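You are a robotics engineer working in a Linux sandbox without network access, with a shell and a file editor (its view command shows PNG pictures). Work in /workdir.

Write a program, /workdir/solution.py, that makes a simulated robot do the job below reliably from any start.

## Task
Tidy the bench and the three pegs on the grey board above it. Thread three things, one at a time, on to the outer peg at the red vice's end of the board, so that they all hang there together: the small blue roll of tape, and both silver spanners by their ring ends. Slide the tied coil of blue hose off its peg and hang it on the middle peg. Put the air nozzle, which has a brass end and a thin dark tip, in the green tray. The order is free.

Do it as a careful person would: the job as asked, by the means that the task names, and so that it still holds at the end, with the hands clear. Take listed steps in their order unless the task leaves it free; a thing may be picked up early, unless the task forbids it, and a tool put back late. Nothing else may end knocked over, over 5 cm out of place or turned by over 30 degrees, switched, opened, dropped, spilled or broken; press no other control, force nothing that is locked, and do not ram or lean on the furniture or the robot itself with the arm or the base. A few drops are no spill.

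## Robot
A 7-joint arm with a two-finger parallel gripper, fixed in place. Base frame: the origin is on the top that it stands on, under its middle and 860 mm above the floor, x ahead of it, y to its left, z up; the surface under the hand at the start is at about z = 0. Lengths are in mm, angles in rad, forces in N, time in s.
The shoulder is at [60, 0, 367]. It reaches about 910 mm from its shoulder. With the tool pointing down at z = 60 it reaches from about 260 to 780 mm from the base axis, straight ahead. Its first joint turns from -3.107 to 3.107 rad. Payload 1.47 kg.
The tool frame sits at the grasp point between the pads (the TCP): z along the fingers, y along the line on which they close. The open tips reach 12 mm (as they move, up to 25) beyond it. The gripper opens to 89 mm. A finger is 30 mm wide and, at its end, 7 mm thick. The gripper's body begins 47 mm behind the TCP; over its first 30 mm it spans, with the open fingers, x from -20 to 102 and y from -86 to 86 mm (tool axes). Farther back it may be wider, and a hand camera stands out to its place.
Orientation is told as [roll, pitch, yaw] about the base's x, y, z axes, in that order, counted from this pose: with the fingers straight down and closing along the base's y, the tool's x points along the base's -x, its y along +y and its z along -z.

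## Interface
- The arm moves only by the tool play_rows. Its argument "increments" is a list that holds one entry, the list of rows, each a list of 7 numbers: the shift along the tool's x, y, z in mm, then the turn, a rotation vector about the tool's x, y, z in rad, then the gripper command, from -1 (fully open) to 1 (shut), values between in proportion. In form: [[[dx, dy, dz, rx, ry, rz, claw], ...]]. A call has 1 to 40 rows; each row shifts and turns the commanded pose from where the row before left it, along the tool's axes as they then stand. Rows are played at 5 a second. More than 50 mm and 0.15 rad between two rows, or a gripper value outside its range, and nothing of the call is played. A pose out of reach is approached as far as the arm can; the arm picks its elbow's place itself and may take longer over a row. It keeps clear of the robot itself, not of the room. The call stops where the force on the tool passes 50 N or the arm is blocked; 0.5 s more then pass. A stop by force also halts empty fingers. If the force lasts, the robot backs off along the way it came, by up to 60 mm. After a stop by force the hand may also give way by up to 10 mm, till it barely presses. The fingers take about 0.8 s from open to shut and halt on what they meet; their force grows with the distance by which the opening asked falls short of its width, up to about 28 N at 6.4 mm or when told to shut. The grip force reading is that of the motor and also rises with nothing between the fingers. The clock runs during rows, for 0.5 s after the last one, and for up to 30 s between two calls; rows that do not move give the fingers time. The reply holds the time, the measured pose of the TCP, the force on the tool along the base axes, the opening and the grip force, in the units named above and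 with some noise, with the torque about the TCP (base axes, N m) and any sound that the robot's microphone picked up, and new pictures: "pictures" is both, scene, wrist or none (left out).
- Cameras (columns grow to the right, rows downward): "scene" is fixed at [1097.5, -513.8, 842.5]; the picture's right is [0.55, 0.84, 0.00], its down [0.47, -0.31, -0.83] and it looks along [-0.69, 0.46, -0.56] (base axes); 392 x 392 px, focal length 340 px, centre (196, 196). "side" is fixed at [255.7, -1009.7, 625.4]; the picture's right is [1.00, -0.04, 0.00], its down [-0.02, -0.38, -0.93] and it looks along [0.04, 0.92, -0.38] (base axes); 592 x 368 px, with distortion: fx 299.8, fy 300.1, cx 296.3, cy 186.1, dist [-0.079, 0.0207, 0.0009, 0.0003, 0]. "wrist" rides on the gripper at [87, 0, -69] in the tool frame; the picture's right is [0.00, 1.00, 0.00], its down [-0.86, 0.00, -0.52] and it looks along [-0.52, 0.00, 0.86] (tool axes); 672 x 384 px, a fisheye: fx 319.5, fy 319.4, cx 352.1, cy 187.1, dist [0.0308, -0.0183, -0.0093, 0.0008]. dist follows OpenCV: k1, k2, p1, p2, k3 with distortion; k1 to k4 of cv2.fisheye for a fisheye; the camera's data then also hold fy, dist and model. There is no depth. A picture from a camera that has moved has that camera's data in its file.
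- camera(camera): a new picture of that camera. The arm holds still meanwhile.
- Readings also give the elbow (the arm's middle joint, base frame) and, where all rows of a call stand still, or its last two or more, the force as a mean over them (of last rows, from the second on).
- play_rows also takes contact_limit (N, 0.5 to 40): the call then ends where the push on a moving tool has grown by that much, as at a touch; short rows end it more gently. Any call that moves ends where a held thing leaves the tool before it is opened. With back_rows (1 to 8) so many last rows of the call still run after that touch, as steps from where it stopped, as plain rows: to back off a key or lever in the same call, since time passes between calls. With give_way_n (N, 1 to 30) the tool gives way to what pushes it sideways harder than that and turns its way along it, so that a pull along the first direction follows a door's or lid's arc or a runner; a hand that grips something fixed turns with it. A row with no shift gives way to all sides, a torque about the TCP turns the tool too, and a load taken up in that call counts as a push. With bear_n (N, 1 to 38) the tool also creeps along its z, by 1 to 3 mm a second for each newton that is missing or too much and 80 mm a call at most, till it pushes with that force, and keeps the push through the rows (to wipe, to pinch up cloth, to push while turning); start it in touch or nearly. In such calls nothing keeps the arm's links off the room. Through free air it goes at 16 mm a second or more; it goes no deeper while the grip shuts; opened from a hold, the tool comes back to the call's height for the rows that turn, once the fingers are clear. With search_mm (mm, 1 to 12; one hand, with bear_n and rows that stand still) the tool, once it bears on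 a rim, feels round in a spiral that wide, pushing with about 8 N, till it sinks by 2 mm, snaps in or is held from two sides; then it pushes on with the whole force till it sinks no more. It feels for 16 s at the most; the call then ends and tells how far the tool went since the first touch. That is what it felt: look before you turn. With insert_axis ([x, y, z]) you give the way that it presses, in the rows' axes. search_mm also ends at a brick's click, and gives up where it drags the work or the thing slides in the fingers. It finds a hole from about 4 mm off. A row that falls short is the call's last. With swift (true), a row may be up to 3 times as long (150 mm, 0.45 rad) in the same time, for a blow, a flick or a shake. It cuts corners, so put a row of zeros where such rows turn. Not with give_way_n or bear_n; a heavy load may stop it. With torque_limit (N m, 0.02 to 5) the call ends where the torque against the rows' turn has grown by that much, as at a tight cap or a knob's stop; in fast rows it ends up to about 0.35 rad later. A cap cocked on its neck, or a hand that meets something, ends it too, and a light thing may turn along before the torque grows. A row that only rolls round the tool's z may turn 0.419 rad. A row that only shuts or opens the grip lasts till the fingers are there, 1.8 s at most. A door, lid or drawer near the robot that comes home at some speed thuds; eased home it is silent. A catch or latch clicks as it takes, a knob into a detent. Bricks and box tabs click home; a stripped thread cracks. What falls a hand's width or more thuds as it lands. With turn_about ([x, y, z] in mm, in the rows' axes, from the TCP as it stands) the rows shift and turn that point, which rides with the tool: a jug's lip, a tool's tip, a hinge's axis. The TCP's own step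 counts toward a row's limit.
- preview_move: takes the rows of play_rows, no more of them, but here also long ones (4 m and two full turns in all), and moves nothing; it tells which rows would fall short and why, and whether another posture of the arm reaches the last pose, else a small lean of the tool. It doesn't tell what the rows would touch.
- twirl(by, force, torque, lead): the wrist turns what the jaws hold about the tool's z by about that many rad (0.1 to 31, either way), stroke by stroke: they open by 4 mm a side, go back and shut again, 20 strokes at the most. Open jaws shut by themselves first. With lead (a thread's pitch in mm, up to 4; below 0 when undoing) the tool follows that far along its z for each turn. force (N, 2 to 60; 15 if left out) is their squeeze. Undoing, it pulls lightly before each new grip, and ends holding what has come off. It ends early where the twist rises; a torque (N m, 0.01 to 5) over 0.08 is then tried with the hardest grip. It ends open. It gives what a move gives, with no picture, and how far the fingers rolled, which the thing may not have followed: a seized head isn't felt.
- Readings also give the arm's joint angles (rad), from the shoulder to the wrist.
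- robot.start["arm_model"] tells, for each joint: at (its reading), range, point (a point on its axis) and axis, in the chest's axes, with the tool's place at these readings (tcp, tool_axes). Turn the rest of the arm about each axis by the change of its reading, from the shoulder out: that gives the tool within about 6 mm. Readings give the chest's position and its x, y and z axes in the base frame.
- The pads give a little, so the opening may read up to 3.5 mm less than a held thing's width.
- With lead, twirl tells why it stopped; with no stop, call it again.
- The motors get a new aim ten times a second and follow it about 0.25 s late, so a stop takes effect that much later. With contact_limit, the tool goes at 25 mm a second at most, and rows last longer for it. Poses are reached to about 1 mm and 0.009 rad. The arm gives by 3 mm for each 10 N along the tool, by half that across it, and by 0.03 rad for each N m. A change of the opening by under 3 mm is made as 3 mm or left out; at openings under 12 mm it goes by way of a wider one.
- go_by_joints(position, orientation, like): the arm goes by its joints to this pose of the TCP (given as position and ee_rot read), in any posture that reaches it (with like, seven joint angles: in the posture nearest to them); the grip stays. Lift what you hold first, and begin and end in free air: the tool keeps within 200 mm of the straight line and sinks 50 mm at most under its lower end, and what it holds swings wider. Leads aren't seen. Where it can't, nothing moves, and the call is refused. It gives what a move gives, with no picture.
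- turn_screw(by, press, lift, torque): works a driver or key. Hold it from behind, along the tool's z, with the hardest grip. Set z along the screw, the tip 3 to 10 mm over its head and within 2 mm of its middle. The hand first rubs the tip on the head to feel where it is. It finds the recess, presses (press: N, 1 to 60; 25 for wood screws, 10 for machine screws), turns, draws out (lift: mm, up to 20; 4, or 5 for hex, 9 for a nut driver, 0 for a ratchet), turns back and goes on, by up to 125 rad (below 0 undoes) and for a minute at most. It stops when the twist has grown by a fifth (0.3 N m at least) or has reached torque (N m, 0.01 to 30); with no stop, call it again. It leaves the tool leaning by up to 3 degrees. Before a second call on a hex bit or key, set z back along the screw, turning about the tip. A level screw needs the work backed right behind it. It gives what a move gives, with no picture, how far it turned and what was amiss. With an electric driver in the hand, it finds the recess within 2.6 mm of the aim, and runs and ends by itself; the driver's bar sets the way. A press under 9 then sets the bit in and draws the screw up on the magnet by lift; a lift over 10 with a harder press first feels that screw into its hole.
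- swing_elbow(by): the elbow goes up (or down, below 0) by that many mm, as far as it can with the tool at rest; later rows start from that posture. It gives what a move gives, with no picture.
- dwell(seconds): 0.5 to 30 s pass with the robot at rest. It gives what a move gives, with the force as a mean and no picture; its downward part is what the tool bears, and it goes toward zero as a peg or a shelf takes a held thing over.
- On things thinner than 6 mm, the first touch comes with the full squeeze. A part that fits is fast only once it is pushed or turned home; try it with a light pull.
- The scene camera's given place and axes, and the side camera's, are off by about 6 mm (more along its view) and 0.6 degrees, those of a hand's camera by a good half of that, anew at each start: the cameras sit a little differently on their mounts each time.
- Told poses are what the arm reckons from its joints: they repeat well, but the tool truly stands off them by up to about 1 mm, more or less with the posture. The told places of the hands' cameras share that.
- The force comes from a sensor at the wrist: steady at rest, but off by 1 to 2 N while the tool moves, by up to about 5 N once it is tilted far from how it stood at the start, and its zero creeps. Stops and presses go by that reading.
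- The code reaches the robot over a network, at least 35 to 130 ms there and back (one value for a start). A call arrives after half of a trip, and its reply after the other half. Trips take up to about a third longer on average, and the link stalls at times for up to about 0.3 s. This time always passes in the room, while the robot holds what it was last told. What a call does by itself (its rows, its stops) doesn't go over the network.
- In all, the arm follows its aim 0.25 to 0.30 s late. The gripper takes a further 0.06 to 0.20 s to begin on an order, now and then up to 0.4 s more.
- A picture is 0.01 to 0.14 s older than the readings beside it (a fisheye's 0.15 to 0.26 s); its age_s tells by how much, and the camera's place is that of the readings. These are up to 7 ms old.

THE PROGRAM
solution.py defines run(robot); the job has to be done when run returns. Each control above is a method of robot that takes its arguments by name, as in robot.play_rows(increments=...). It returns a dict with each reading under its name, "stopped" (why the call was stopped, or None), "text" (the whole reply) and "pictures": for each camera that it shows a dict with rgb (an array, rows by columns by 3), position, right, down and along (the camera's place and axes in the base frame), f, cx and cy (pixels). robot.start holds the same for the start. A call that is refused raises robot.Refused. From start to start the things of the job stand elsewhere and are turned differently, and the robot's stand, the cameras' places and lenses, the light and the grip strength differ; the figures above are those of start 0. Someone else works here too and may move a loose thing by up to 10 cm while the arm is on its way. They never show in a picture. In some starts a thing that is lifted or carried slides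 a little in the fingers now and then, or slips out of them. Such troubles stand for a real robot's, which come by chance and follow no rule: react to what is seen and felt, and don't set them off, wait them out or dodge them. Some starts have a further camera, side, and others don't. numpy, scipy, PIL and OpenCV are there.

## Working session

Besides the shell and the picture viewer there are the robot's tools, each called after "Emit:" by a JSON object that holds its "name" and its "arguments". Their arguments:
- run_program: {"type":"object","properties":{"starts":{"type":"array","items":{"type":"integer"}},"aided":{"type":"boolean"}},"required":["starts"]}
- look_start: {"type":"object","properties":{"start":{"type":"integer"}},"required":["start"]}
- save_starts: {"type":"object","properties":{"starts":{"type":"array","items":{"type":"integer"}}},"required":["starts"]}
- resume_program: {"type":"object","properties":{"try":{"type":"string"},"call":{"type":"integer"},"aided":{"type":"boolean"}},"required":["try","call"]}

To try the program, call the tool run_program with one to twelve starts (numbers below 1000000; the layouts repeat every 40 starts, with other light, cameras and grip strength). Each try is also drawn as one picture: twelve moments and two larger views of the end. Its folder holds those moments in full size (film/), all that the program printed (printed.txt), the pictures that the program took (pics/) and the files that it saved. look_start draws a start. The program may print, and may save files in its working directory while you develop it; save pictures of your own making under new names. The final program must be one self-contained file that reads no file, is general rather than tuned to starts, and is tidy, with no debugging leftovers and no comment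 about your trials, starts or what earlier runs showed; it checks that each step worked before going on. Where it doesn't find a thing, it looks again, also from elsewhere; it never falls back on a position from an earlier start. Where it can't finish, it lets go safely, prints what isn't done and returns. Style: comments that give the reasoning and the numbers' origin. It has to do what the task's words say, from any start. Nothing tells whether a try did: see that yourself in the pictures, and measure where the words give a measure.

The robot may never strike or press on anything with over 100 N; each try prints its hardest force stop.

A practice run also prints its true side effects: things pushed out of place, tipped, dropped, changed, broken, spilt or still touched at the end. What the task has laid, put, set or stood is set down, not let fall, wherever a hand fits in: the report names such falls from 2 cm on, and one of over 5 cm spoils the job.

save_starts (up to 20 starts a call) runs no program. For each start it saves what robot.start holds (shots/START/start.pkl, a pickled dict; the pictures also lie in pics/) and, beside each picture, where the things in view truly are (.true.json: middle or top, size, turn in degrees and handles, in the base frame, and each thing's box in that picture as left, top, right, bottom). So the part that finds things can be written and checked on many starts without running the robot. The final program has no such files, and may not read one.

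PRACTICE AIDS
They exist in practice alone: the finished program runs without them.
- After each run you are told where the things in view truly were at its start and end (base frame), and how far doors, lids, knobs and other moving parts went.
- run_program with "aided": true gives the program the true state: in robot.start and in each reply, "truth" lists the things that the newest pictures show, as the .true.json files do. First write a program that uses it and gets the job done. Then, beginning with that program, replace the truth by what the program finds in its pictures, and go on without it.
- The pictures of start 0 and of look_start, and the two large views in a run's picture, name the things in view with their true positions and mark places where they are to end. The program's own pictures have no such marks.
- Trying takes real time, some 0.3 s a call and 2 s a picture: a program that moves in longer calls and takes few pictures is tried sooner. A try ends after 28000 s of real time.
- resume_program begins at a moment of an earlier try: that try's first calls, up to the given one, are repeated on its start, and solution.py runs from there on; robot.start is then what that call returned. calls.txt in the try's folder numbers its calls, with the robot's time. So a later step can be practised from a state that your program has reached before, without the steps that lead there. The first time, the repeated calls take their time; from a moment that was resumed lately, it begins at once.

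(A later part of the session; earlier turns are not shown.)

```bash
cd /workdir; sed -n 360,702p src/80_job.py
```

```text
                if self.aim(way, kind, 9, hidden=0.6):
                    return way
                self.arm.go(way.path[:1], step=15)
                if not self.seen[kind]:
                    self.blocked.append(way.path[-1])
        raise Failed(f"the {kind.name} was never where it had been seen")

    def settle(self, path, sink=0.0):
        """Follows a path down till it touches, which is expected sink below its end; gives how much higher it was."""
        arm = self.arm
        if not (arm.follow(path[:-1] + [moved(path[-1], (9 - sink) * UP)], step=6, contact_limit=4)
                or arm.touch(-30 * UP, 1.5, 2.5)):
            raise Failed("nothing was felt where the bench should be")
        return arm.pose[0][2] - path[-1][0][2] + sink

    def holds(self):
        return bool(self.shape) and WIDTHS[self.shape][0] < self.arm.opening < WIDTHS[self.shape][1]

    def let_go(self, opening):
        super().let_go(opening)
        self.shape = self.held = None

    def check_grip(self):
        """Looks how the held thing sits in the fingers now; True if the picture showed it."""
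        view = self.eye.look()
        if not self.holds():
            raise Failed(f"the {self.shape.name} has slipped out of the fingers")
        if self.shape is SPANNER:
            score, held = fit_ring(view, self.held)
        else:
            score, frame = refine(view, self.shape, compose(view.pose, self.held), 16)
            held = compose(invert(view.pose), frame)
        sure = score > (SURE_OF_RING if self.shape is SPANNER else self.shape.sure)
        if sure:
            self.held, self.arm.load = held, carried(self.shape, held)
        return sure

    def awkwardness(self, place):
        """The arm is most at ease about 450 mm from its shoulder."""
        return abs(np.linalg.norm((place - self.arm.model.shoulder)[:2]) - 450) / 100

    def useful_pushes(self, thing, clutter, tight):
        """The ways to rake, shove or topple a thing that leave it on the bench, with the cost of where they take it."""
        shape, frame = thing.shape, thing.frame
        if thing.stands or shape is TAPE:
            ways = ways_to_topple(shape, frame, self.board, tight) if thing.stands else ()
        else:
            ways = itertools.chain(ways_to_rake(shape, frame, self.board, tight),
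                                   ways_to_shove(shape, frame, self.board) if tight else ())
        inland = self.bench.from_edge(thing.points).mean()
        for way in ways:
            draw = 75 * unit(way.path[-1][0] - way.path[-2][0])
            swept = np.array([thing.points + share * draw for share in (0.3, 0.65, 1)])
            way.cost += 2 * (self.awkwardness(thing.place + draw) - self.awkwardness(thing.place))
            way.cost += crowding(clutter, swept, shape.spheres[:, 3])
            left = self.bench.from_edge(swept[-1])
            if left.min() > 25 or left.mean() > inland + 30:  # one that juts over the edge need only come further in
                yield way

    def spares_tray(self, kind, way):
        """Whether no wall of the tray is under or between the fingers: it would be dragged or lifted along."""
        trays = [tray for tray in self.seen[TRAY] if tray.distance(way.path[-1][0]) < 300]
        if not trays:
            return True
        narrowest = way.opening if way.held is None else WIDTHS[kind][0]
        hand = np.vstack([hand_spheres(opening) for opening in np.linspace(narrowest, way.opening, 4)])
        centres = np.array([placed(pose, hand[:, :3]) for pose in through(way.path[1:], 15, 1.0)])
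        return all((gaps_to(tray, centres) - hand[:, 3]).min() > 0.5 for tray in trays)

    def push(self, kind, way):
        """Goes down behind a thing, makes the last stroke of the way, and looks where that has left the thing."""
        arm, draw = self.arm, way.path[-1][0] - way.path[-2][0]
        if self.seen[kind][0].stands:
            arm.go(way.path[2:-1], step=5, contact_limit=4)
        elif self.settle(way.path[2:-1]) > 4:
            raise Failed(f"the fingers came down on something behind the {kind.name}")
        arm.follow([moved(arm.pose, 1.5 * UP)])
        if arm.touch(draw, 5, 6):
            self.blocked.append(arm.pose)
        arm.go([moved(arm.pose, 25 * UP - 5 * unit(draw)), *way.path[1::-1]], step=12, contact_limit=8)
        self.way, was = None, self.seen[kind].pop(0).place
        self.look_round(was + draw, lambda: any(thing.distance(was) < 150 for thing in self.seen[kind]))

    def grip(self, shape, way):
        arm = self.arm
        self.missed.append(self.seen[shape][0].place)  # till the fingers have it
        # The fingertips move forward as they close; open, they touch the bench that much lower.
        sink = 1 - (tip_reach(np.mean(WIDTHS[shape])) - tip_reach(way.opening)) * way.path[-1][1][2, 2]
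        # It may lie on a rag or in the tray; after a fall, also on the foot of the gauge or the like.
        if self.settle(way.path[2:], sink) > (11 if self.fell_at[shape] is None else 35):
            raise Failed(f"the fingers came down on something beside the {shape.name}")
        arm.follow([moved(arm.pose, max(sink, 1) * UP)])
        if not WIDTHS[shape][0] < arm.shut() < WIDTHS[shape][1]:
            raise Failed(f"the fingers stand {arm.opening:.0f} mm apart, so they have not got the {shape.name}")
        self.missed.pop()
        self.bench.vacate(self.seen[shape].pop(0))
        self.shape, self.held, arm.load = shape, way.held, carried(shape, way.held)
        arm.go(way.path[-2:0:-1], step=8, contact_limit=8)
        self.check_grip()
        arm.go(way.path[:1], step=15)

    def set_down(self, way, leeway):
        """Lowers the held thing and lets it go, unless it meets something more than leeway too early."""
        if self.settle(way.path[2:]) > leeway:
            raise Failed(f"the {self.shape.name} met something before it was down")
        self.seen[self.shape].insert(0, Thing(self.shape, 0.0, way.frame))
        self.let_go(way.opening)
        self.arm.go(way.path[-2::-1], step=15)

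    def lay_aside(self):
        """Lays the held thing where there is room to grip it in any way."""
        shape, room = self.shape, self.room(low=True)
        frames = [(self.awkwardness(place), lying(place, yaw * DEG)) for yaw in range(0, 360, 45)
                  for place in sorted(self.bench.free_places(shape.radius + 15), key=self.awkwardness)[:32:2]]
        way = self.begin(self.choose(ways_to_put(shape, self.held, frames, self.board), room, self.clutter()), room)
        self.arm.go(way.path[1:2], step=10, contact_limit=5)
        self.set_down(way, 35)  # it may have pivoted in the fingers, so that one end hangs low

    def take(self, shape, sequels):
        """Takes a thing up in a grip for which sequels(its frame in the tool's) gives a way to go on.

        Where it lies too awkwardly for that, it is first raked into the open, or gripped anyhow and laid there.
        """
        room, known = self.room(low=True), {}

        def surcharge(way):
            if not way.fit:
                return 0
            key = way.held[0].tobytes() + way.held[1].tobytes()
            if key not in known:
                known[key] = sequels(way.held)
            way.fit = bool(known[key])
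            return min(known[key][0].cost, DETOUR - 0.5) if way.fit else DETOUR

        def plan(thing, tight):
            self.arm.set_opening(OPEN)
            clutter = self.clutter(thing)
            ways = [] if thing.stands else list(ways_to_grip(shape, thing.frame, self.board, tight))
            for way in ways:  # each miss makes it likelier that something unseen lies against it
                way.cost += 2.5 * sum(thing.distance(place) < 15 for place in self.missed)
            ways = [way for way in ways + list(self.useful_pushes(thing, clutter, tight)) if self.spares_tray(shape, way)]
            for way in ways:  # the fingertips have to feel the bench, so they should not come down beyond its edge
                tips = placed(way.path[-2 if way.held is None else -1], [0, 0, tip_reach(way.opening)])
                way.cost += DETOUR * (not self.bench.from_edge(tips))
            return self.choose(ways, room, clutter, surcharge), room

        for _ in range(4):
            way = self.come_to(shape, plan)
            if way.held is None:
                self.push(shape, way)
                continue
            self.grip(shape, way)
            if way.fit:
                return
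            self.lay_aside()
        raise Failed(f"the {shape.name} cannot be gripped as it has to be")

    def ways_into_tray(self, tray, held, tight=False, clutter=None, enough=1):
        def room(centres, radii):
            return np.minimum(self.room(low=True)(centres, radii), gaps_to(tray, centres) - radii)

        ways = ways_to_put(NOZZLE, held, places_in_tray(tray.frame), self.board, tight)
        return self.choose(ways, room, clutter, enough=enough), room

    def nozzle_in_tray(self):
        """Looks whether the nozzle lies in the tray, with both its ends inside the walls."""
        self.seen[NOZZLE] = []
        self.look_round(self.locate(TRAY).place, lambda: self.seen[NOZZLE])
        tray = invert(self.locate(TRAY).frame)
        ends = [placed(compose(tray, nozzle.frame), [[-45, 0, 0], [45, 0, 0]]) for nozzle in self.seen[NOZZLE]]
        return any((tray_outline(end[:, 0], end[:, 1]) < 0).all() for end in ends)

    def tidy_nozzle(self):
        """One that has merely fallen into the tray is taken up and set down properly."""
        if self.nozzle_laid and self.nozzle_in_tray():
            return
        self.nozzle_laid, tray = False, self.locate(TRAY)
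        self.take(NOZZLE, lambda held: self.ways_into_tray(tray, held)[0])
        way = self.come_to(TRAY, lambda tray, tight: self.ways_into_tray(tray, self.held, tight, self.clutter(), 5))
        self.check_grip()
        way.path[1:] = [compose(compose(pose, way.held), invert(self.held)) for pose in way.path[1:]]
        self.set_down(way, 12)  # on the tray's rim it would touch 27 mm early
        self.nozzle_laid = True
        if not self.nozzle_in_tray():
            raise Failed("the nozzle is not seen in the tray")


class Job(BenchWorker):
    """Threads things on to the peg, and sees the whole job through."""

    def __init__(self, robot):
        super().__init__(robot)
        self.peg = None                       # the index of the peg at the vice's end
        self.hung = dict.fromkeys(TO_HANG, 0)
        self.counted = True                   # whether the peg has been looked at since the hand was there

    def choose_peg(self):
        if self.bench.vice[1] is None:
            self.survey(lambda: self.bench.vice[1] is not None, 22 * DEG)
        if self.bench.vice[1] is None:
            raise Missing("the red vice is not to be seen")
        peg = 2 if (self.bench.vice[1] - self.board.bends[1]) @ self.board.across > 0 else 0
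        if peg == 0:  # the other one was measured when the board was found
            self.measure_peg(peg)
        self.peg = peg

    def ways_to_hang(self, shape, held, depth, enough=1):
        """The ways on to the peg; those that start well back over the bench and lean back are preferred."""
        hand, hole = hand_spheres(WIDTHS[shape][1] + 10), hole_in(shape, held)
        rolls = (0, 12, -12) if shape is SPANNER else (0, 25, -25, 60, -60)
        ways = []
        for roll, back, lean in itertools.product(rolls, (190, 130, 75), (14, 7, 0)):
            course = (self.board.bends[self.peg], self.board.into, depth, roll * DEG, back, lean)
            ways.append(Way(abs(roll) / 10 + (190 - back) / 50 + (14 - lean) / 4, threading(hole, *course), hand,
                            course=course, opening=WIDTHS[shape][1] + 14))
        return self.choose(ways, self.room(near=True), enough=enough)

    def thread(self, depth):
        """Leads the held thing on to the peg and lowers it till it rests there."""
        arm, shape, bend, into = self.arm, self.shape, self.board.bends[self.peg], self.board.into
        way = self.begin(self.ways_to_hang(shape, self.held, depth, 3), self.room(near=True))
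        play = (RING_RADII if shape is SPANNER else TAPE_RADII)[0] - ROD_RADIUS
        self.counted = False
        for _ in range(3):
            if not self.check_grip() and shape is SPANNER:
                raise Failed("the spanner's ring is not to be seen in the hand")
            hole = hole_in(shape, self.held)
            way.path[1:] = threading(hole, *way.course)[1:]
            arm.go(way.path[1:2], step=15)
            arm.go(way.path[2:3], step=5, contact_limit=4)
            arm.follow(way.path[3:], step=2.5, angle=0.05, contact_limit=3)
            # Well past the bend, it may stop at what hangs there. It is round the rod if it cannot
            # sink by more than its play.
            if self.holds() and (compose(arm.pose, hole)[0] - bend) @ into > 10:
                if arm.touch(-(play + 6) * UP, 1.0, 2) and self.holds():
                    return
            if not self.holds():
                self.back_off()
                raise Failed(f"the {shape.name} has slipped out of the fingers")
            arm.retrace(way.path, step=4, angle=0.06, contact_limit=12)
        raise Failed(f"the {shape.name} does not go on to the peg")

    def look_at_peg(self):
        """Counts what hangs on the peg; a count other than the expected one has to show twice."""
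        bend, into, counts = self.board.bends[self.peg], self.board.into, []
        outer = np.sign(np.cross(into, UP) @ (bend - self.board.bends[1]))
        for aside in (42, -42, 34, -34):
            azimuth = bearing(into) + outer * aside * DEG
            place = bend + 30 * into - 210 * heading(azimuth)
            if any(self.visit(camera_pose(place, azimuth, pitch * DEG)) for pitch in (-8, 0)):
                view = self.eye.look()
                counts.append({SPANNER: spanners_hanging(view, bend, into), TAPE: tape_hanging(view, bend, into)})
                if counts[-1] == self.hung or counts[-1] in counts[:-1]:
                    self.hung = counts[-1]
                    break
        for shape, wanted in TO_HANG.items():  # what still shows on the bench does not hang
            if self.hung[shape] + len(self.seen[shape]) > wanted:
                places, self.seen[shape] = [thing.place for thing in self.seen[shape]], []
                for place in places:
                    self.look_round(place, lambda: True)
                plain = sum(thing.score > shape.sure + 0.1 for thing in self.seen[shape])
                self.hung[shape] = min(self.hung[shape], max(wanted - plain, 0))
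        self.counted = True

    def hang(self, shape, wanted):
        """Sees to it that so many things of that shape hang on the peg."""
        if self.peg is None:
            self.choose_peg()
        if not self.counted:
            self.look_at_peg()
        if self.hung[shape] >= wanted:
            return
        # Each thing goes 4 mm before the last; the first stays clear of the peg's flange, and the tape
        # goes no deeper than keeps the peg's tip out of the palm.
        back = ROD_LENGTH - 13 - sum(n * (other.thickness + 4) for other, n in self.hung.items())
        depth = min(back - shape.thickness / 2, 34 if shape is TAPE else ROD_LENGTH)
        self.take(shape, lambda held: self.ways_to_hang(shape, held, depth))
        self.thread(depth)
        self.let_go(self.way.opening)
        self.hung[shape] += 1
        self.back_off()
        self.arm.retrace(self.way.path, step=10)
        self.look_at_peg()
        if self.hung[shape] < wanted:
            raise Failed(f"the {shape.name} is not seen on the peg")

    def recover(self):
        """After a failed step: backs out into free air, lays down what is held, looks for what has fallen."""
        arm, way = self.arm, self.way
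        arm.rest()
        fallen, place = None if self.holds() else self.shape, arm.pose[0]
        if way and not fallen:
            self.blocked.append(arm.pose)
        if not self.holds() and arm.claw > 0.99:
            self.let_go(way.opening if way else OPEN)
        if way:
            arm.retrace(way.path, step=8, contact_limit=15)
            self.way = None
        if self.holds():
            self.lay_aside()
        if fallen:
            self.lost_at[fallen] = self.fell_at[fallen] = place
            known, self.searches[fallen] = len(self.seen[fallen]), 0
            self.look_round(place, lambda: len(self.seen[fallen]) > known)

    def attempt(self, step, *arguments):
        """Tries a step, again after a failure; gives None, or why it could not be done."""
        patience, deadline = 18, self.arm.reading["time"] + 1200  # a step takes about 100 s
        while patience > 0 and self.arm.reading["time"] < deadline:
            try:
                if self.way or self.shape:
                    self.recover()
                step(*arguments)
                self.way = None
                return None
            except Missing as failure:
                return str(failure)
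            except (Failed, self.arm.robot.Refused) as failure:
                reason = str(failure)
                patience -= 1 if self.shape and not self.holds() else 3  # a slip is only bad luck
        return reason

    def work(self):
        """Does each step, then goes over them again, as each looks first whether it is done and still holds."""
        no_board = self.attempt(self.find_board)
        steps = {"the coil on the middle peg": (self.move_coil,), "the nozzle in the tray": (self.tidy_nozzle,),
                 "a spanner on the peg": (self.hang, SPANNER, 1), "both spanners on the peg": (self.hang, SPANNER, 2),
                 "the tape on the peg": (self.hang, TAPE, 1)}
        for _ in range(2):
            undone = {}
            for goal, (step, *arguments) in steps.items():
                if step == self.tidy_nozzle and not any(self.seen.values()):
                    self.attempt(self.survey, lambda: len(self.seen[SPANNER]) > 1 and all(self.seen.values()))
                undone[goal] = step != self.tidy_nozzle and no_board or self.attempt(step, *arguments)
            self.counted = self.peg is None
        self.attempt(lambda: None)  # backs out and lays down, should the last step have failed
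        for goal, reason in undone.items():
            if reason:
                print(f"Not done: {goal} ({reason})")


def run(robot):
    Job(robot).work()
```

```bash
cd /workdir; cat src/70_grips.py
```

```text
# ------------------------------------------------------- ways to grip, to put down and to hang

TOOL_DOWN = np.diag([1.0, -1.0, -1.0])  # the tool's axes in the frame of a thing that it grips from above
WIDTHS = {SPANNER: (8, 17), NOZZLE: (8, 17), TAPE: (54, 66)}  # the opening reads so on a good grip
DETOUR = 3.0  # the cost of having to shift a thing before it can be gripped for good


class Way:
    """A straight-line path of the tool, what it costs, and the shape of the hand on it."""

    def __init__(self, cost, path, hand, **notes):
        self.cost, self.path, self.hand = cost, path, hand
        self.poses = path[:1] + through(path, 30, 1.0)
        self.postures, self.crowded = [], 0
        vars(self).update(notes)

    def spheres(self):
        return np.array([placed(pose, self.hand[:, :3]) for pose in self.poses]), self.hand[:, 3]

    def passes(self, pose):
        """Whether the tool comes within 25 mm and 20 degrees of that pose."""
        return any(np.linalg.norm(position - pose[0]) < 25 and np.linalg.norm(turn_between(axes, pose[1])) < 20 * DEG
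                   for position, axes in self.poses)


def crowding(clutter, centres, radii):
    """What it costs to bring spheres that near to the clutter: nothing from 15 mm on, steeply more about touching."""
    gap = clutter(centres, radii).min(initial=15) if clutter else 15
    return float(np.interp(gap, [-100, -5, 5, 15], [25, 8, 1.5, 0]))


def carried(shape, held):
    """The spheres of a thing whose frame in the tool's is held."""
    return np.column_stack([shape.points(held), shape.spheres[:, 3]])


def held_as(shape, along, lean, flipped):
    """The frame, in the tool's, of a thing gripped that far along it by fingertips 1 mm above the bench.

    A lean above zero points the fingers toward the camera's side, and one corner of them comes lowest.
    """
    axes = turn(UP * np.pi * flipped) @ TOOL_DOWN @ turn([0, lean, 0])
    tip = tip_reach(np.mean(WIDTHS[shape]))
    pinch = axes @ [-np.clip(lean / (30 * DEG), -1, 1) * 12, 0, tip]
    lowest = min((axes @ [x, 0, tip])[2] for x in (-15, 15))
    return invert((np.array([along - pinch[0], 0, 1 - lowest]), axes))


def grips(shape):
    """Ways to hold a thing, as (cost, its frame in the tool's, whether it can be hung or laid so)."""
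    # A spanner is hung with its ring on the camera's side, far enough from the fingers to be seen
    # whole. The nozzle's brass end is the better one to see.
    alongs = {SPANNER: (20, 35, 5, -15, -36), NOZZLE: (0, 22, -17), TAPE: (0,)}[shape]
    for (k, along), lean, flipped in itertools.product(enumerate(alongs), (0, 15, -15, 30, -30, 45, 57), (0, 1)):
        if not (flipped and shape is TAPE):
            fit = shape is not SPANNER or (not flipped and along > 0 and lean >= -15)
            yield 0.4 * k + abs(lean) / 20 + 0.7 * flipped, held_as(shape, along, lean * DEG, flipped), fit


def approaches(pose, back, hand, board, tight):
    """Paths down to a pose on the bench, with their costs; back is the way that the fingers leave it."""
    # At the top the camera has to see what lies below, so the fingers lean a little toward its side.
    axes = pose[1] @ turn([0, max(0, 8 * DEG - np.arcsin(pose[1][2, 0])), 0])
    height = TRANSIT_Z + 25 - (hand[:, :3] @ axes[2] - hand[:, 3]).min()

    def above(low):
        return np.array([*low[0][:2], height]), axes

    near = moved(pose, 70 * back)
    yield 0.0, [above(near), near, pose]
    if board and board.gaps(above(near)[0], False) < 160:  # the hand comes in under the pegs
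        yield 0.3, [moved(above(near), -100 * board.into), near, pose]
    if np.linalg.norm(pose[0][:2]) < 330:  # a thing that reaches under the plate is first drawn out
        out = 70 * unit((pose[0] - np.clip(pose[0], PLATE[0], PLATE[1])) * [1, 1, 0] + 1e-3 * pose[0] * [1, 1, 0])
        low = moved(pose, 26 * back)  # so that the fingertips pass over it on the way in
        for cost, wide in ((0.6, 1), (0.9, 2.2)):  # the wider way keeps the hand from the shoulder
            yield cost, [above(moved(near, wide * out)), moved(near, out), moved(low, out), low, pose]
    if tight:  # among tall things it may come in from any side
        for angle, far in itertools.product(range(0, 360, 45), (60, 130)):
            yield 0.4 + far / 200, [above(moved(near, far * heading(angle * DEG))), near, pose]


def ways_to_grip(shape, frame, board, tight):
    """The ways to grip a lying thing.

    The nozzle turns to pads that meet it askew; the flat spanner only to upright ones, as others ride over it.
    """
    skews = np.arange(0, 360, 20) if shape is TAPE else np.array([0, 20, -20])
    for (cost, held, fit), skew in itertools.product(grips(shape), skews * DEG):
        askew, grip = 0 if shape is TAPE else abs(skew), invert(held)
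        if shape is SPANNER and askew and grip[1][2, 2] > -0.999:
            continue
        opening = min(WIDTHS[shape][1] / np.cos(askew) + 30 * np.tan(askew) + (7 if tight else 16), OPEN - 4)
        pinch = np.array([(grip[0] + grip[1][:, 2] * tip_reach(10))[0] * (askew > 0), 0, 0])  # it turns about this
        pose = compose(frame, compose((pinch - turn(UP * skew) @ pinch, turn(UP * skew)), grip))
        hand = np.vstack([hand_spheres(opening), carried(shape, held)])
        for extra, path in approaches(pose, -pose[1][:, 2], hand, board, tight):
            yield Way(cost + extra + askew / (10 * DEG) + DETOUR * (not fit), path, hand,
                      held=held, fit=fit, opening=opening)


def ways_to_rake(shape, frame, board, tight):
    """The ways to set the open fingers down behind a long thing and to draw it, broadside on, along the bench.

    Leaning like a hoe, they reach under the robot's plate and under the board, where no grip has room.
    Of a thing that lies close along something, the shut fingers swing out an end that juts.
    """
    alongs = (0, 0.3, -0.3, 0.7, -0.7) if tight else (0, 0.3, -0.3)
    for side, skew, along, lean in itertools.product((90, -90), (0, 25, -25), alongs, (0, 30, 45, 55, -30)):
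        opening = 50 if abs(along) < 0.5 else 8
        hand = hand_spheres(opening)
        out = frame[1] @ heading((side + skew) * DEG)
        axes = tool_axes(-UP, out if lean < 0 else -out) @ turn([0, lean * DEG, 0])
        corner = axes @ [15 if lean < 0 else -15, 0, tip_reach(opening)]  # the lowest one, which goes first
        behind = 14 + shape.thickness * np.tan(abs(lean) * DEG) + (opening / 2 + 11) * np.tan(abs(skew) * DEG)
        pose = (placed(frame, [along * shape.radius, 0, 0]) - behind * out - corner, axes)
        for extra, path in approaches(pose, -axes[:, 2], hand, board, tight):
            yield Way(DETOUR + 1.5 + extra + abs(skew) / 25 + 3 * abs(along) + abs(lean) / 40,
                      path + [moved(pose, (behind + 70) * out)], hand, held=None, fit=False, opening=opening)


def tips_at(point, axes):
    """The tool's pose with its shut fingertips above that point, and their lowest corner at its height."""
    corners = np.array([[x, y, tip_reach(8)] for x in (-15, 15) for y in (-11, 11)]) @ axes.T
    return point - [*corners.mean(0)[:2], corners[:, 2].min()], axes


def ways_to_shove(shape, frame, board):
    """The ways to push a long thing along itself with the back of a finger, till an end juts past its neighbour."""
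    hand = hand_spheres(8)
    leans = ((0, 0), (20, 0), (-20, 0), (0, 20), (0, -20))
    for end, aside, side, lean in itertools.product((1, -1), (0, 8, -8, 13, -13), (1, -1), leans):
        axes = tool_axes(-UP, side * frame[1][:, 1]) @ turn(np.radians([*lean, 0]))
        pose = tips_at(placed(frame, [end * (shape.radius + 12), aside, 0]), axes)
        for extra, path in approaches(pose, -axes[:, 2], hand, board, False):
            yield Way(DETOUR + 3.5 + extra + abs(aside) / 10 + np.abs(lean).sum() / 40,
                      path + [moved(pose, -end * 80 * frame[1][:, 0])], hand, held=None, fit=False, opening=8)


def ways_to_topple(shape, frame, board, tight):
    """The ways to push over, by its top, a thing that stands on its edge."""
    hand = hand_spheres(8)
    # The tips pass below its top, but above it once it lies. It falls by itself when its top has gone 18 mm.
    height = max(shape.thickness - 16, 12)
    for side, yaw, lean in itertools.product((1, -1), range(0, 360, 45), (0, 25, -25, 42, 55)):
        axes = tool_axes(-UP, frame[1] @ heading(yaw * DEG)) @ turn([0, lean * DEG, 0])
        out, behind = side * frame[1][:, 1], 36 + 16 * np.tan(abs(lean) * DEG)
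        pose = tips_at(frame[0] + height * UP - behind * out, axes)
        for extra, path in approaches(pose, -axes[:, 2], hand, board, tight):
            yield Way(extra + abs(lean) / 20 + yaw % 180 / 200, path + [moved(pose, (behind + 12) * out)], hand,
                      held=None, fit=False, opening=8)


def ways_to_put(shape, held, frames, board, tight=False):
    """The ways to bring a held thing straight down to one of these (cost, frame)."""
    opening = WIDTHS[shape][1] + 8
    hand = np.vstack([hand_spheres(opening), carried(shape, held)])
    for cost, frame in frames:
        for extra, path in approaches(compose(frame, invert(held)), UP, hand, board, tight):
            yield Way(cost + extra, path, hand, frame=frame, held=held, opening=opening)


def places_in_tray(tray):
    """The nozzle is as long as the tray is wide, so it goes along a diagonal; being round, it may be rolled."""
    for diagonal, aside, roll, pitch in itertools.product((42, 138, 222, 318), (0, 6, -6),
                                                          (0, 15, -15, 30, -30, 42, -42), (0, 9, -9)):
        axes = tray[1] @ turn(UP * (diagonal + aside) * DEG) @ turn([0, pitch * DEG, 0]) @ turn([roll * DEG, 0, 0])
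        middle = tray[0] + UP * (11 + 50 * np.sin(abs(pitch) * DEG))  # the floor is 3 thick, the nozzle's radius 8
        yield abs(aside) / 10 + abs(roll) / 15 + abs(pitch) / 5, (middle - 8 * axes[:, 2], axes)


def gaps_to(thing, centres):
    """Distances to a thing on the bench; of the tray, only its walls count, which are 3 thick."""
    shape, (x, y, z) = thing.shape, np.moveaxis((centres - thing.place) @ thing.frame[1], -1, 0)
    aside = np.abs(shape.outline(x, y) + 1.5) - 1.5 if shape is TRAY else shape.outline(x, y)
    return np.hypot(np.maximum(aside, 0), np.maximum(z - shape.thickness, 0))


def hole_in(shape, held):
    """The frame of a held thing's hole: x points up when it hangs, z back out of the board."""
    return compose(held, (np.array([RING_X if shape is SPANNER else 0, 0, shape.thickness / 2]), np.eye(3)))


def threading(hole, bend, into, depth, roll, back, lean):
    """The tool's poses that lead a hole on to a peg, from that far back to that depth behind the bend.

    A thing that slips out is thrown the way that its top leans, and behind the board the bench ends. So it
    comes up leaning back, and tips forward, square to the peg's tip, only as the tip goes into the hole.
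    """
    tip, level = tip_direction(into), tool_axes(-into, UP) @ turn(UP * roll)
    end = bend + TIP_LENGTH * tip
    # From the first station the camera sees the hole against the plain board above the peg.
    stations = [(bend - back * into + 75 * UP, -lean), (end - 45 * into + 15 * UP, -lean), (end - 17 * into, -lean),
                (end - 5.5 * into, 0), (end - 5 * tip, 24), (bend + 0.5 * UP, 18), (bend + 8 * into, 5),
                (bend + depth * into, 0)]
    frames = [(point, turn(np.cross(UP, into) * pitch * DEG) @ level) for point, pitch in stations]
    return [compose(frame, invert(hole)) for frame in frames[:2] + through(frames[1:], 100, 9 * DEG)]
```

```bash
cd /workdir; cat dev/hook.py; cat dev/v.py; ls runs/044_start219; grep -n "thread\|Failed\|FAIL" runs/044_start219/log.txt | head -100
```

```text
# ---- DEV HOOKS
import pickle, sys, time, traceback
np.set_printoptions(suppress=True, precision=1, linewidth=200)
_views=[]; _stack=[]; _J=[None]
def _say(*a): print('%6.1f'%(_J[0].arm.reading.get('time',0) if _J[0] else 0),' '*len(_stack),*a,flush=True)
def _short(x):
    if isinstance(x,Shape): return x.name
    if isinstance(x,Thing): return '%s%.2f %s/%.0f'%('^'*(x.stands),x.score,x.place[:2],bearing(x.frame[1][:,0])/DEG)
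    if isinstance(x,Way): return 'Way(%.1f cr%.1f end=%s z=%s x%.0f n=%d%s)'%(x.cost,x.crowded,x.path[-1][0],np.round(x.path[-1][1][:,2]*100),bearing(x.path[-1][1][:,0])/DEG,len(x.path),' back%d/%d'%x.course[-2:] if hasattr(x,'course') else ' RAKE' if getattr(x,'held',0) is None else ' unfit' if getattr(x,'fit',1)==False else '')
    if isinstance(x,tuple) and len(x)==2 and isinstance(x[1],np.ndarray) and x[1].shape==(3,3): return '%s/%.0f'%(x[0],bearing(x[1][:,0])/DEG)
    if isinstance(x,(tuple,list)): return '['+' '.join(_short(y) for y in x[:3])+']'
    if callable(x) or isinstance(x,(View,dict)) or hasattr(x,'__next__'): return ''
    if isinstance(x,float): return '%.2f'%x
    return str(x)
def _wrap(cls,name,args=True,pre=False):
    f=getattr(cls,name) if cls else globals()[name]
    def g(*a,**k):
        s=name+'('+(' '.join(_short(x) for x in a[1 if cls else 0:]) if args else '')+')'
        if pre: _say('>',s)
        _stack.append(name); t=time.process_time()
        try: r=f(*a,**k)
        except Exception as e:
            _stack.pop(); _say('!',s,repr(e)); raise
        _stack.pop(); t=time.process_time()-t
        if not pre or r is not None: _say(s,'=',_short(r),'cpu%.0f'%t if t>3 else '')
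        return r
    setattr(cls,name,g) if cls else globals().__setitem__(name,g)
_look=Eye.look
def look(self):
    v=_look(self); _views.append(dict(tag='/'.join(_stack),picture=v.picture,pose=v.pose,opening=v.opening,mount=self.mount,gains=self.gains,held=_J[0].held,truth=self.arm.reading.get('truth'),time=self.arm.reading['time'],board=_J[0].board and (_J[0].board.bends.copy(),_J[0].board.into))); return v
Eye.look=look
_play=Arm.play
def play(self,rows,**o):
    r=_play(self,rows,**o)
    if r: _say('stop:',r[:70],'F',self.force,'at',self.pose[0])
    return r
Arm.play=play
_swing=Arm.swing
def swing(self,goal):
    a=self.joints
    if len(self.load):
        P=self.model.forward(np.linspace(a,goal,12))[0]; _say('carry dq %.1f risk mean %.2f max %.2f zmax %.0f'%(np.abs(goal-a).max(),self.risk(P).mean(),self.risk(P).max(),P[:,2].max()))
    try: return _swing(self,goal)
    finally:
        if np.abs(self.joints-goal).max()>0.25: _say('SWING from',a.round(2).tolist(),'to',goal.round(2).tolist(),'got',self.joints.round(2).tolist(),self.pose[0])
Arm.swing=swing
_visit=Job.visit
def visit(self,pose,near=False):
    r=_visit(self,pose,near)
    if not r and _stack and _stack[-1] in ('find_board','look_at_coil'): _say('no visit',pose[0])
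    return r
Job.visit=visit
_settle=Job.settle
def settle(self,*a):
    try: return _settle(self,*a)
    except Failed: _say('settle at',self.arm.pose[0],self.arm.reading['text'][-200:].replace('\n',' | ')); raise
Job.settle=settle
_init=Job.__init__
def init(self,robot): _J[0]=self; _init(self,robot)
Job.__init__=init
for n in 'find_board measure_peg move_coil survey take push tidy_nozzle hang lay_aside recover thread choose_peg'.split():
    if hasattr(Job,n): _wrap(Job,n,pre=True)
for n in 'settle look_at_coil nozzle_in_tray'.split(): _wrap(Job,n)
for n in 'begin'.split(): _wrap(Job,n,False)
for n in 'fit_ring spanners_hanging tape_hanging'.split():
    if n in globals(): _wrap(None,n,False)
_fit=fit_pegs
def fit_pegs(*a):
    r=_fit(*a); _say('pegs',r[0].tolist() and np.round(r[0],1).tolist(),'%.1f'%(bearing(r[1])/DEG),'mount',r[2][:3],np.round(r[2][3:]/DEG,2).tolist(),[np.round(m,1).tolist() for m in r[3]]); return r
_cg=Job.check_grip
def check_grip(self):
    h=self.held; r=_cg(self); _say('grip',self.shape.name,r,'w',self.arm.opening,'f',self.arm.reading['finger_force'],'moved',self.held[0]-h[0],turn_between(h[1],self.held[1])/DEG); return r
Job.check_grip=check_grip
_sp=Job.spot
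def spot(self,v,kind):
    was=self.seen[kind][0]; r=_sp(self,v,kind); _say('spot',kind.name,_short(was),'->',_short(r)); return r
Job.spot=spot
_lr=Job.look_round
def look_round(self,*a):
    _lr(self,*a); _say('round',a[0],{k.name:[_short(t) for t in v] for k,v in self.seen.items()})
Job.look_round=look_round
_sv=Job.survey
def survey(self,*a):
    _sv(self,*a); _say('seen',{k.name:[_short(t) for t in v] for k,v in self.seen.items()},'vice',self.bench.vice)
Job.survey=survey
import builtins,io
_out=io.StringIO()
def print(*a,**k): builtins.print(*a,file=_out)
_run=run
def run(robot):
    try: _run(robot)
    except Exception: print('CRASH',traceback.format_exc()[-900:])
    finally:
        [pickle.dump(_views[i:i+30],open('views%03d.pkl'%i,'wb')) for i in range(0,min(len(_views),240),30)]; _say('END views',len(_views),'cpu %.0f'%time.process_time())
        open('log.txt','w').write(_out.getvalue())
        L=_out.getvalue().splitlines()
        builtins.print('\n'.join(l[:170] for l in L if 'CRASH' in l or (' ! ' in l and not any(l[l.index('Fail') if 'Fail' in l else 0:]==m[m.index('Fail') if 'Fail' in m else 0:] and l[:6]==m[:6] for m in L[:L.index(l)])) or 'END' in l or 'ot done' in l)[-900:])
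exec(open('/workdir/dev/common.py').read())
class Lazy:
    def __init__(s,D): s.D=D
    def __len__(s): return len(s.D)
    def __getitem__(s,i):
        if isinstance(i,slice): return Lazy(s.D[i])
        d=s.D[i]; v=View(d['picture'],d['pose'],d['opening'],d['mount'],d['gains']); v.d=d; v.tag=d['tag']; return v
    def at(s,t): return s[min(range(len(s.D)),key=lambda i:abs(s.D[i]['time']-t))]
def views(run):
    D=[d for f in sorted(glob.glob(f'/workdir/runs/{run}/views*.pkl')) for d in pickle.load(open(f,'rb'))]
    if 'gains' not in D[0]:
        g=white_balance(D[0]['picture'],D[0]['pose'],D[0]['opening'])
        for d in D: d['gains']=g
    return Lazy(D)
def label(im,t):
    im=np.ascontiguousarray(np.clip(im,0,255).astype(np.uint8)); cv2.putText(im,t,(4,16),0,0.55,(255,255,0),1); return im
if __name__=='__main__' and sys.argv[0].endswith('/v.py'):
    V=views(sys.argv[1])
    if len(sys.argv)==2: print(' '.join('%d:%s@%.0f'%(i,v.tag.split('/')[-1],v.d['time']) for i,v in enumerate(V)))
    else: save('/workdir/dev/a.png',[label(V[int(i)].rgb*1.2,i+' '+V[int(i)].tag) for i in sys.argv[4:]],int(sys.argv[2]),float(sys.argv[3]))
calls.txt
film
film.png
log.txt
pics
printed.txt
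solution.py
views000.pkl
views030.pkl
views060.pkl
views090.pkl
views120.pkl
views150.pkl
views180.pkl
39: 303.6   > thread(52.50)
52: 385.8   ! thread(52.50) Failed('the spanner does not go on to the peg')
53: 385.8  ! hang(spanner 1) Failed('the spanner does not go on to the peg')
70: 474.8   ! take(spanner ) Failed('the fingers stand 0 mm apart, so they have not got the spanner')
71: 474.8  ! hang(spanner 1) Failed('the fingers stand 0 mm apart, so they have not got the spanner')
84: 545.9   > thread(52.50)
97: 609.7   ! thread(52.50) Failed('the spanner does not go on to the peg')
98: 609.7  ! hang(spanner 1) Failed('the spanner does not go on to the peg')
117: 705.8   > thread(52.50)
130: 763.4   ! thread(52.50) Failed('the spanner does not go on to the peg')
131: 763.4  ! hang(spanner 1) Failed('the spanner does not go on to the peg')
151: 872.7   > thread(52.50)
164: 951.5   ! thread(52.50) Failed('the spanner does not go on to the peg')
165: 951.5  ! hang(spanner 1) Failed('the spanner does not go on to the peg')
184:1048.3   > thread(52.50)
197:1113.6   ! thread(52.50) Failed('the spanner does not go on to the peg')
198:1113.6  ! hang(spanner 1) Failed('the spanner does not go on to the peg')
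217:1212.8   > thread(52.50)
230:1267.8   ! thread(52.50) Failed('the spanner does not go on to the peg')
231:1267.8  ! hang(spanner 2) Failed('the spanner does not go on to the peg')
250:1365.0   > thread(52.50)
256:1376.8   ! thread(52.50) Failed("the spanner's ring is not to be seen in the hand")
257:1376.8  ! hang(spanner 2) Failed("the spanner's ring is not to be seen in the hand")
277:1478.0   > thread(52.50)
290:1547.8   ! thread(52.50) Failed('the spanner does not go on to the peg')
291:1547.8  ! hang(spanner 2) Failed('the spanner does not go on to the peg')
310:1640.3   > thread(52.50)
323:1705.0   ! thread(52.50) Failed('the spanner does not go on to the peg')
324:1705.0  ! hang(spanner 2) Failed('the spanner does not go on to the peg')
344:1807.8   > thread(52.50)
358:1882.7   ! thread(52.50) Failed('the spanner does not go on to the peg')
359:1882.7  ! hang(spanner 2) Failed('the spanner does not go on to the peg')
378:1979.8   > thread(52.50)
391:2040.4   ! thread(52.50) Failed('the spanner does not go on to the peg')
392:2040.4  ! hang(spanner 2) Failed('the spanner does not go on to the peg')
411:2139.4   > thread(34)
421:2229.1   ! thread(34) Failed('the tape does not go on to the peg')
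422:2229.1  ! hang(tape 1) Failed('the tape does not go on to the peg')
440:2327.7   > thread(34)
450:2402.9   ! thread(34) Failed('the tape does not go on to the peg')
451:2402.9  ! hang(tape 1) Failed('the tape does not go on to the peg')
469:2492.9   > thread(34)
479:2575.2   ! thread(34) Failed('the tape does not go on to the peg')
480:2575.2  ! hang(tape 1) Failed('the tape does not go on to the peg')
498:2669.6   > thread(34)
508:2735.8   ! thread(34) Failed('the tape does not go on to the peg')
509:2735.8  ! hang(tape 1) Failed('the tape does not go on to the peg')
527:2819.2   > thread(34)
537:2890.0   ! thread(34) Failed('the tape does not go on to the peg')
538:2890.0  ! hang(tape 1) Failed('the tape does not go on to the peg')
557:2977.0   > thread(34)
567:3035.0   ! thread(34) Failed('the tape does not go on to the peg')
568:3035.0  ! hang(tape 1) Failed('the tape does not go on to the peg')
592:3160.3   > thread(52.50)
610:3279.2   > thread(39.50)
630:3413.5   > thread(21.50)
640:3475.4   ! thread(21.50) Failed('the tape does not go on to the peg')
641:3475.4  ! hang(tape 1) Failed('the tape does not go on to the peg')
659:3571.3   > thread(21.50)
669:3646.8   ! thread(21.50) Failed('the tape does not go on to the peg')
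670:3646.8  ! hang(tape 1) Failed('the tape does not go on to the peg')
687:3733.9   > thread(21.50)
696:3796.6   ! thread(21.50) Failed('the tape does not go on to the peg')
697:3796.6  ! hang(tape 1) Failed('the tape does not go on to the peg')
714:3893.6   > thread(21.50)
724:3956.8   ! thread(21.50) Failed('the tape does not go on to the peg')
725:3956.8  ! hang(tape 1) Failed('the tape does not go on to the peg')
742:4049.5   > thread(21.50)
751:4124.4   ! thread(21.50) Failed('the tape does not go on to the peg')
752:4124.4  ! hang(tape 1) Failed('the tape does not go on to the peg')
771:4218.4   > thread(21.50)
781:4283.8   ! thread(21.50) Failed('the tape does not go on to the peg')
782:4283.8  ! hang(tape 1) Failed('the tape does not go on to the peg')
```

```bash
cd /workdir; sed -n '1,53p;84,97p;585,641p' runs/044_start219/log.txt | cut -c1-260
```

```text
   0.0  > find_board()
  26.1   pegs [[357.6, 552.6, 459.2], [518.6, 553.6, 458.1]] 90.4 mount [-0.  0.  0.] [0.0, 0.0, -0.0] [[0.0, 0.0], [0.1, 0.1]]
  26.1   > measure_peg(2 [ ])
  65.0    pegs [[358.8, 550.3, 460.8], [519.3, 549.5, 460.9]] 89.7 mount [ 1.9 -0.  -2.8] [-0.23, -0.12, -0.03] [[0.3, 0.5, 0.5, 0.6, 0.2, 0.8], [0.5, 0.3, 0.6, 0.3, 0.1, 0.1, 0.3, 0.4, 0.5]]
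  65.0  > move_coil()
  80.9   look_at_coil() = 0 
  85.3   begin() = Way(0.0 cr0.0 end=[413.9 465.7 381. ] z=[ -1. 100.   0.] x0 n=8) 
 112.8   stop: stopped in row 10: the force on the tool changed by as much as was ask F [-3.3 -6.3  0.2] at [408.9 582.3 380.3]
 122.9   look_at_coil() = 1 
 122.9  > survey()
 177.6  seen {'spanner': ['0.92 [492.4 215.2]/-12', '0.90 [238.6  88.4]/-93'], 'tape': ['0.85 [320.  -51.1]/0'], 'nozzle': ['0.95 [625.8  81.6]/37'], 'tray': ['0.87 [707.1 -44.2]/94']} vice (np.float64(27904.0), array([780.9, 455.5,   3. ]))
 177.6  > tidy_nozzle()
 177.6   > take(nozzle )
 193.5    begin() = Way(0.7 cr0.0 end=[625.8  81.6  26.3] z=[   0.    0. -100.] x-143 n=3) 
 194.3    spot nozzle 0.95 [625.8  81.6]/37 -> 0.98 [625.4  80.8]/37
 205.9    spot nozzle 0.98 [625.4  80.8]/37 -> 0.99 [627.8  83.6]/37
 211.6     stop: stopped in row 8: the force on the tool changed by as much as was aske F [-0.3 -0.2  0.1] at [628.5  83.7  25.2]
 211.6    settle([[627.8  83.6  26.3]/-143] 1.53) = 0.47 
 218.6    grip nozzle True w 14.4 f 27.7 moved [-0.6 -0.2  0. ] [ 0.  -0.  -0.1]
 222.3    carry dq 0.5 risk mean 0.15 max 0.28 zmax 310
 226.5   begin() = Way(0.0 cr0.0 end=[706.6 -44.5  29.3] z=[   0.    0. -100.] x-128 n=3) 
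 227.3   spot tray 0.87 [707.1 -44.2]/94 -> 0.81 [704.5 -46.2]/93
 237.7   spot tray 0.81 [704.5 -46.2]/93 -> 0.84 [703.8 -45.3]/94
 239.2   grip nozzle True w 14.4 f 28.2 moved [-0.7 -0.  -0. ] [-0.  -0.   0.1]
 244.5    stop: stopped in row 8: the force on the tool changed by as much as was aske F [-0.3 -0.1  0.1] at [704.2 -46.4  31. ]
 244.5   settle([[702.8 -46.2  29.3]/-128]) = 1.73 
 260.4    round [703.8 -45.3   0. ] {'spanner': ['0.92 [492.4 215.2]/-12', '0.90 [238.6  88.4]/-93'], 'tape': ['0.85 [320.  -51.1]/0'], 'nozzle': ['0.88 [705.1 -51.4]/50'], 'tray': ['0.84 [706.2 -44.6]/93']}
 260.4   nozzle_in_tray() = True cpu5
 260.4  > hang(spanner 1)
 260.4   > choose_peg()
 260.4   > take(spanner )
 272.1    begin() = Way(0.0 cr0.0 end=[512.  211.   26.3] z=[   0.    0. -100.] x-12 n=3) 
 273.6    spot spanner 0.92 [492.4 215.2]/-12 -> 0.95 [492.5 215.4]/-12
 286.2    spot spanner 0.95 [492.5 215.4]/-12 -> 0.95 [491.2 215.2]/-12
 292.6     stop: stopped in row 7: the force on the tool changed by as much as was aske F [ 0.1  0.  -0.1] at [510.2 210.6  25.2]
 292.6    settle([[510.8 210.9  26.3]/-12] 1.53) = 0.47 
 299.8    fit_ring() = [0.71 [-19.2   1.   26.3]/0] 
 299.8    grip spanner True w 13.1 f 28.2 moved [0.8 1.  0. ] [0. 0. 0.]
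 303.6   > thread(52.50)
 303.6     carry dq 1.4 risk mean 0.02 max 0.04 zmax 421
 312.5     carry dq 1.7 risk mean 0.04 max 0.06 zmax 477
 321.7    begin() = Way(0.0 cr0.0 end=[518.4 580.3 405.7] z=[  0. 100.  -0.] x89 n=12 back190/14) 
 322.6    fit_ring() = [0.79 [-19.2   0.2  26.3]/0] 
 322.6    grip spanner True w 13.1 f 28.1 moved [ 0.  -0.8  0. ] [0. 0. 0.]
 330.4    stop: stopped in row 12: the force on the tool changed by as much as was ask F [-2.8 -5.2 -0.8] at [519.  504.  419.5]
 343.5    fit_ring() = [0.79 [-18.3  -0.2  26.6]/0] 
 343.5    grip spanner True w 13.1 f 27.6 moved [ 0.9 -0.4  0.3] [ 0. -1.  0.]
 351.6    stop: stopped in row 14: the force on the tool changed by as much as was ask F [-2.7 -4.5 -0.8] at [518.6 502.1 420.5]
 365.0    fit_ring() = [0.79 [-18.3   0.   26.6]/0] 
 365.0    grip spanner True w 13.1 f 27.6 moved [0.  0.2 0. ] [0. 0. 0.]
 373.2    stop: stopped in row 14: the force on the tool changed by as much as was ask F [-2.6 -4.7 -0.8] at [518.9 501.7 420.2]
 385.8   ! thread(52.50) Failed('the spanner does not go on to the peg')
 385.8  ! hang(spanner 1) Failed('the spanner does not go on to the peg')
 545.9   > thread(52.50)
 545.9     carry dq 1.2 risk mean 0.03 max 0.10 zmax 486
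 552.6     carry dq 0.7 risk mean 0.03 max 0.05 zmax 487
 556.6    begin() = Way(1.2 cr0.0 end=[519.6 580.3 404.7] z=[  0. 100.  -0.] x89 n=12 back130/14) 
 557.5    fit_ring() = [0.78 [-18.   -0.2  26.3]/0] 
 557.5    grip spanner True w 13.1 f 27.8 moved [0.2 0.  0. ] [0. 0. 0.]
 564.5    stop: stopped in row 13: the force on the tool changed by as much as was ask F [-2.9 -5.  -0.7] at [520.5 503.7 418.7]
 574.9    fit_ring() = [0.79 [-18.   -0.2  26.3]/0] 
 574.9    grip spanner True w 13.1 f 27.8 moved [0. 0. 0.] [0. 0. 0.]
 582.2    stop: stopped in row 14: the force on the tool changed by as much as was ask F [-2.7 -4.8 -0.5] at [518.  502.6 419.9]
 592.8    fit_ring() = [0.79 [-17.8   0.   26.3]/0] 
 592.8    grip spanner True w 13.1 f 28.2 moved [0.2 0.2 0. ] [0. 0. 0.]
 600.1    stop: stopped in row 13: the force on the tool changed by as much as was ask F [-3.1 -4.8 -0.7] at [519.4 502.3 419. ]
 609.7   ! thread(52.50) Failed('the spanner does not go on to the peg')
3127.7    begin() = Way(2.5 cr0.0 end=[512.8  20.3  26.3] z=[   0.    0. -100.] x91 n=3) 
3128.5    spot spanner 0.90 [513.1   0.3]/91 -> 0.92 [511.1   0.2]/90
3141.3    spot spanner 0.92 [511.1   0.2]/90 -> 0.91 [511.5  -1.1]/90
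3147.9     stop: stopped in row 8: the force on the tool changed by as much as was aske F [-0.4 -0.4  0.5] at [511.8  19.3  24.9]
3147.9    settle([[511.5  18.9  26.3]/90] 1.53) = 0.17 
3156.5    fit_ring() = [0.74 [-19.3   0.   26.6]/0] 
3156.5    grip spanner True w 13.1 f 28.1 moved [0.7 0.  0.3] [ 0. -1.  0.]
3160.3   > thread(52.50)
3160.3     carry dq 0.8 risk mean 0.01 max 0.02 zmax 422
3165.2     carry dq 1.0 risk mean 0.03 max 0.06 zmax 482
3170.2    begin() = Way(4.7 cr0.0 end=[508.1 580.3 407.4] z=[  0. 100.  -2.] x5 n=11 back190/0) 
3171.0    fit_ring() = [0.77 [-18.9   0.   26.6]/0] 
3171.0    grip spanner True w 13.1 f 28.2 moved [ 0.4  0.  -0. ] [0. 0. 0.]
3189.3    stop: stopped in row 7: the force on the tool changed by as much as was aske F [-4.8 -6.9  0.8] at [508.3 580.6 403.7]
3212.7   spanners_hanging() = 1 
3212.7   tape_hanging() = 0 
3212.7  > hang(spanner 2)
3212.7   > take(spanner )
3242.2    begin() = Way(0.6 cr0.0 end=[237.6  68.4  26.3] z=[   0.    0. -100.] x-93 n=5) 
3243.0    spot spanner 0.90 [238.6  88.4]/-93 -> 0.89 [239.1  86.2]/-92
3255.6    spot spanner 0.89 [239.1  86.2]/-92 -> 0.83 [238.6  87.6]/-93
3265.1     stop: stopped in row 8: the force on the tool changed by as much as was aske F [-0.6 -0.8  0.1] at [238.1  67.2  24.7]
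3265.1    settle([[307.4  66.8  52.3]/-93 [237.4  67.7  52.3]/-93 [237.4  67.7  26.3]/-93] 1.53) = -0.03 
3275.5    fit_ring() = [0.67 [-20.1   0.4  26.6]/0] 
3275.5    grip spanner True w 13.1 f 27.8 moved [-0.1  0.4  0.4] [ 0. -1.  0.]
3279.2   > thread(39.50)
3279.2     carry dq 1.8 risk mean 0.05 max 0.14 zmax 596
3289.5     carry dq 2.4 risk mean 0.07 max 0.15 zmax 597
3302.1    begin() = Way(4.7 cr0.0 end=[507.8 567.3 408.3] z=[  0. 100.  -2.] x5 n=11 back190/0) 
3303.0    fit_ring() = [0.77 [-20.8   0.   26.3]/0] 
3303.0    grip spanner True w 13.1 f 27.9 moved [-0.7 -0.4 -0.4] [0. 1. 0.]
3311.4    stop: stopped in row 16: the force on the tool changed by as much as was ask F [-2.8 -4.8 -0.3] at [507.4 501.3 427.3]
3324.8    fit_ring() = [0.78 [-21.   -0.2  26.3]/0] 
3324.8    grip spanner True w 13.1 f 28.1 moved [-0.2 -0.2  0. ] [0. 0. 0.]
3342.0    stop: stopped in row 7: the force on the tool changed by as much as was aske F [-4.6 -7.1  0.7] at [509.2 567.1 405. ]
3366.6   spanners_hanging() = 2 
3366.6   tape_hanging() = 0 
3366.6  > hang(tape 1)
3366.6   > take(tape )
3383.2    begin() = Way(0.0 cr0.0 end=[449.8  96.8  22.2] z=[   0.    0. -100.] x40 n=3) 
3384.0    spot tape 0.82 [449.8  96.8]/0 -> 0.87 [448.7  96.5]/0
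3395.2    spot tape 0.87 [448.7  96.5]/0 -> 0.91 [448.2  95.7]/0
3401.0     stop: stopped in row 8: the force on the tool changed by as much as was aske F [-1.  -0.5  0.7] at [447.7  95.8  15.2]
3401.0    settle([[448.2  95.7  22.2]/40] 7.74) = 0.72 
3410.0    grip tape True w 61.2 f 25.9 moved [1.  0.1 0. ] [0. 0. 0.]
3413.5   > thread(21.50)
3413.5     carry dq 1.3 risk mean 0.01 max 0.01 zmax 363
3421.3     carry dq 1.3 risk mean 0.03 max 0.04 zmax 532
3429.2    begin() = Way(4.8 cr0.0 end=[519.7 558.3 459.9] z=[  0. 100.  -0.] x180 n=12 back75/14) 
3430.0    grip tape True w 60.8 f 25.2 moved [0.5 0.  0. ] [0. 0. 0.]
3437.4    stop: stopped in row 13: the force on the tool changed by as much as was ask F [-3.8 -5.7 -0.2] at [519.4 525.3 469.5]
3445.4    grip tape True w 60.8 f 25.6 moved [-0.2  0.  -0. ] [-0. -0.  0.]
3452.4    stop: stopped in row 15: the force on the tool changed by as much as was ask F [-3.1 -5.3  0. ] at [519.1 526.5 470.3]
3461.0    grip tape True w 60.8 f 25.2 moved [0.5 0.1 0. ] [-0.  0. -0.]
3467.9    stop: stopped in row 14: the force on the tool changed by as much as was ask F [-3.5 -5.3  0. ] at [519.8 525.4 469.7]
3475.4   ! thread(21.50) Failed('the tape does not go on to the peg')
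3475.4  ! hang(tape 1) Failed('the tape does not go on to the peg')
```

```bash
cd /workdir; python3 dev/v.py 044_start219 2 1 32 33 34 42
```

```text
(no output)
```

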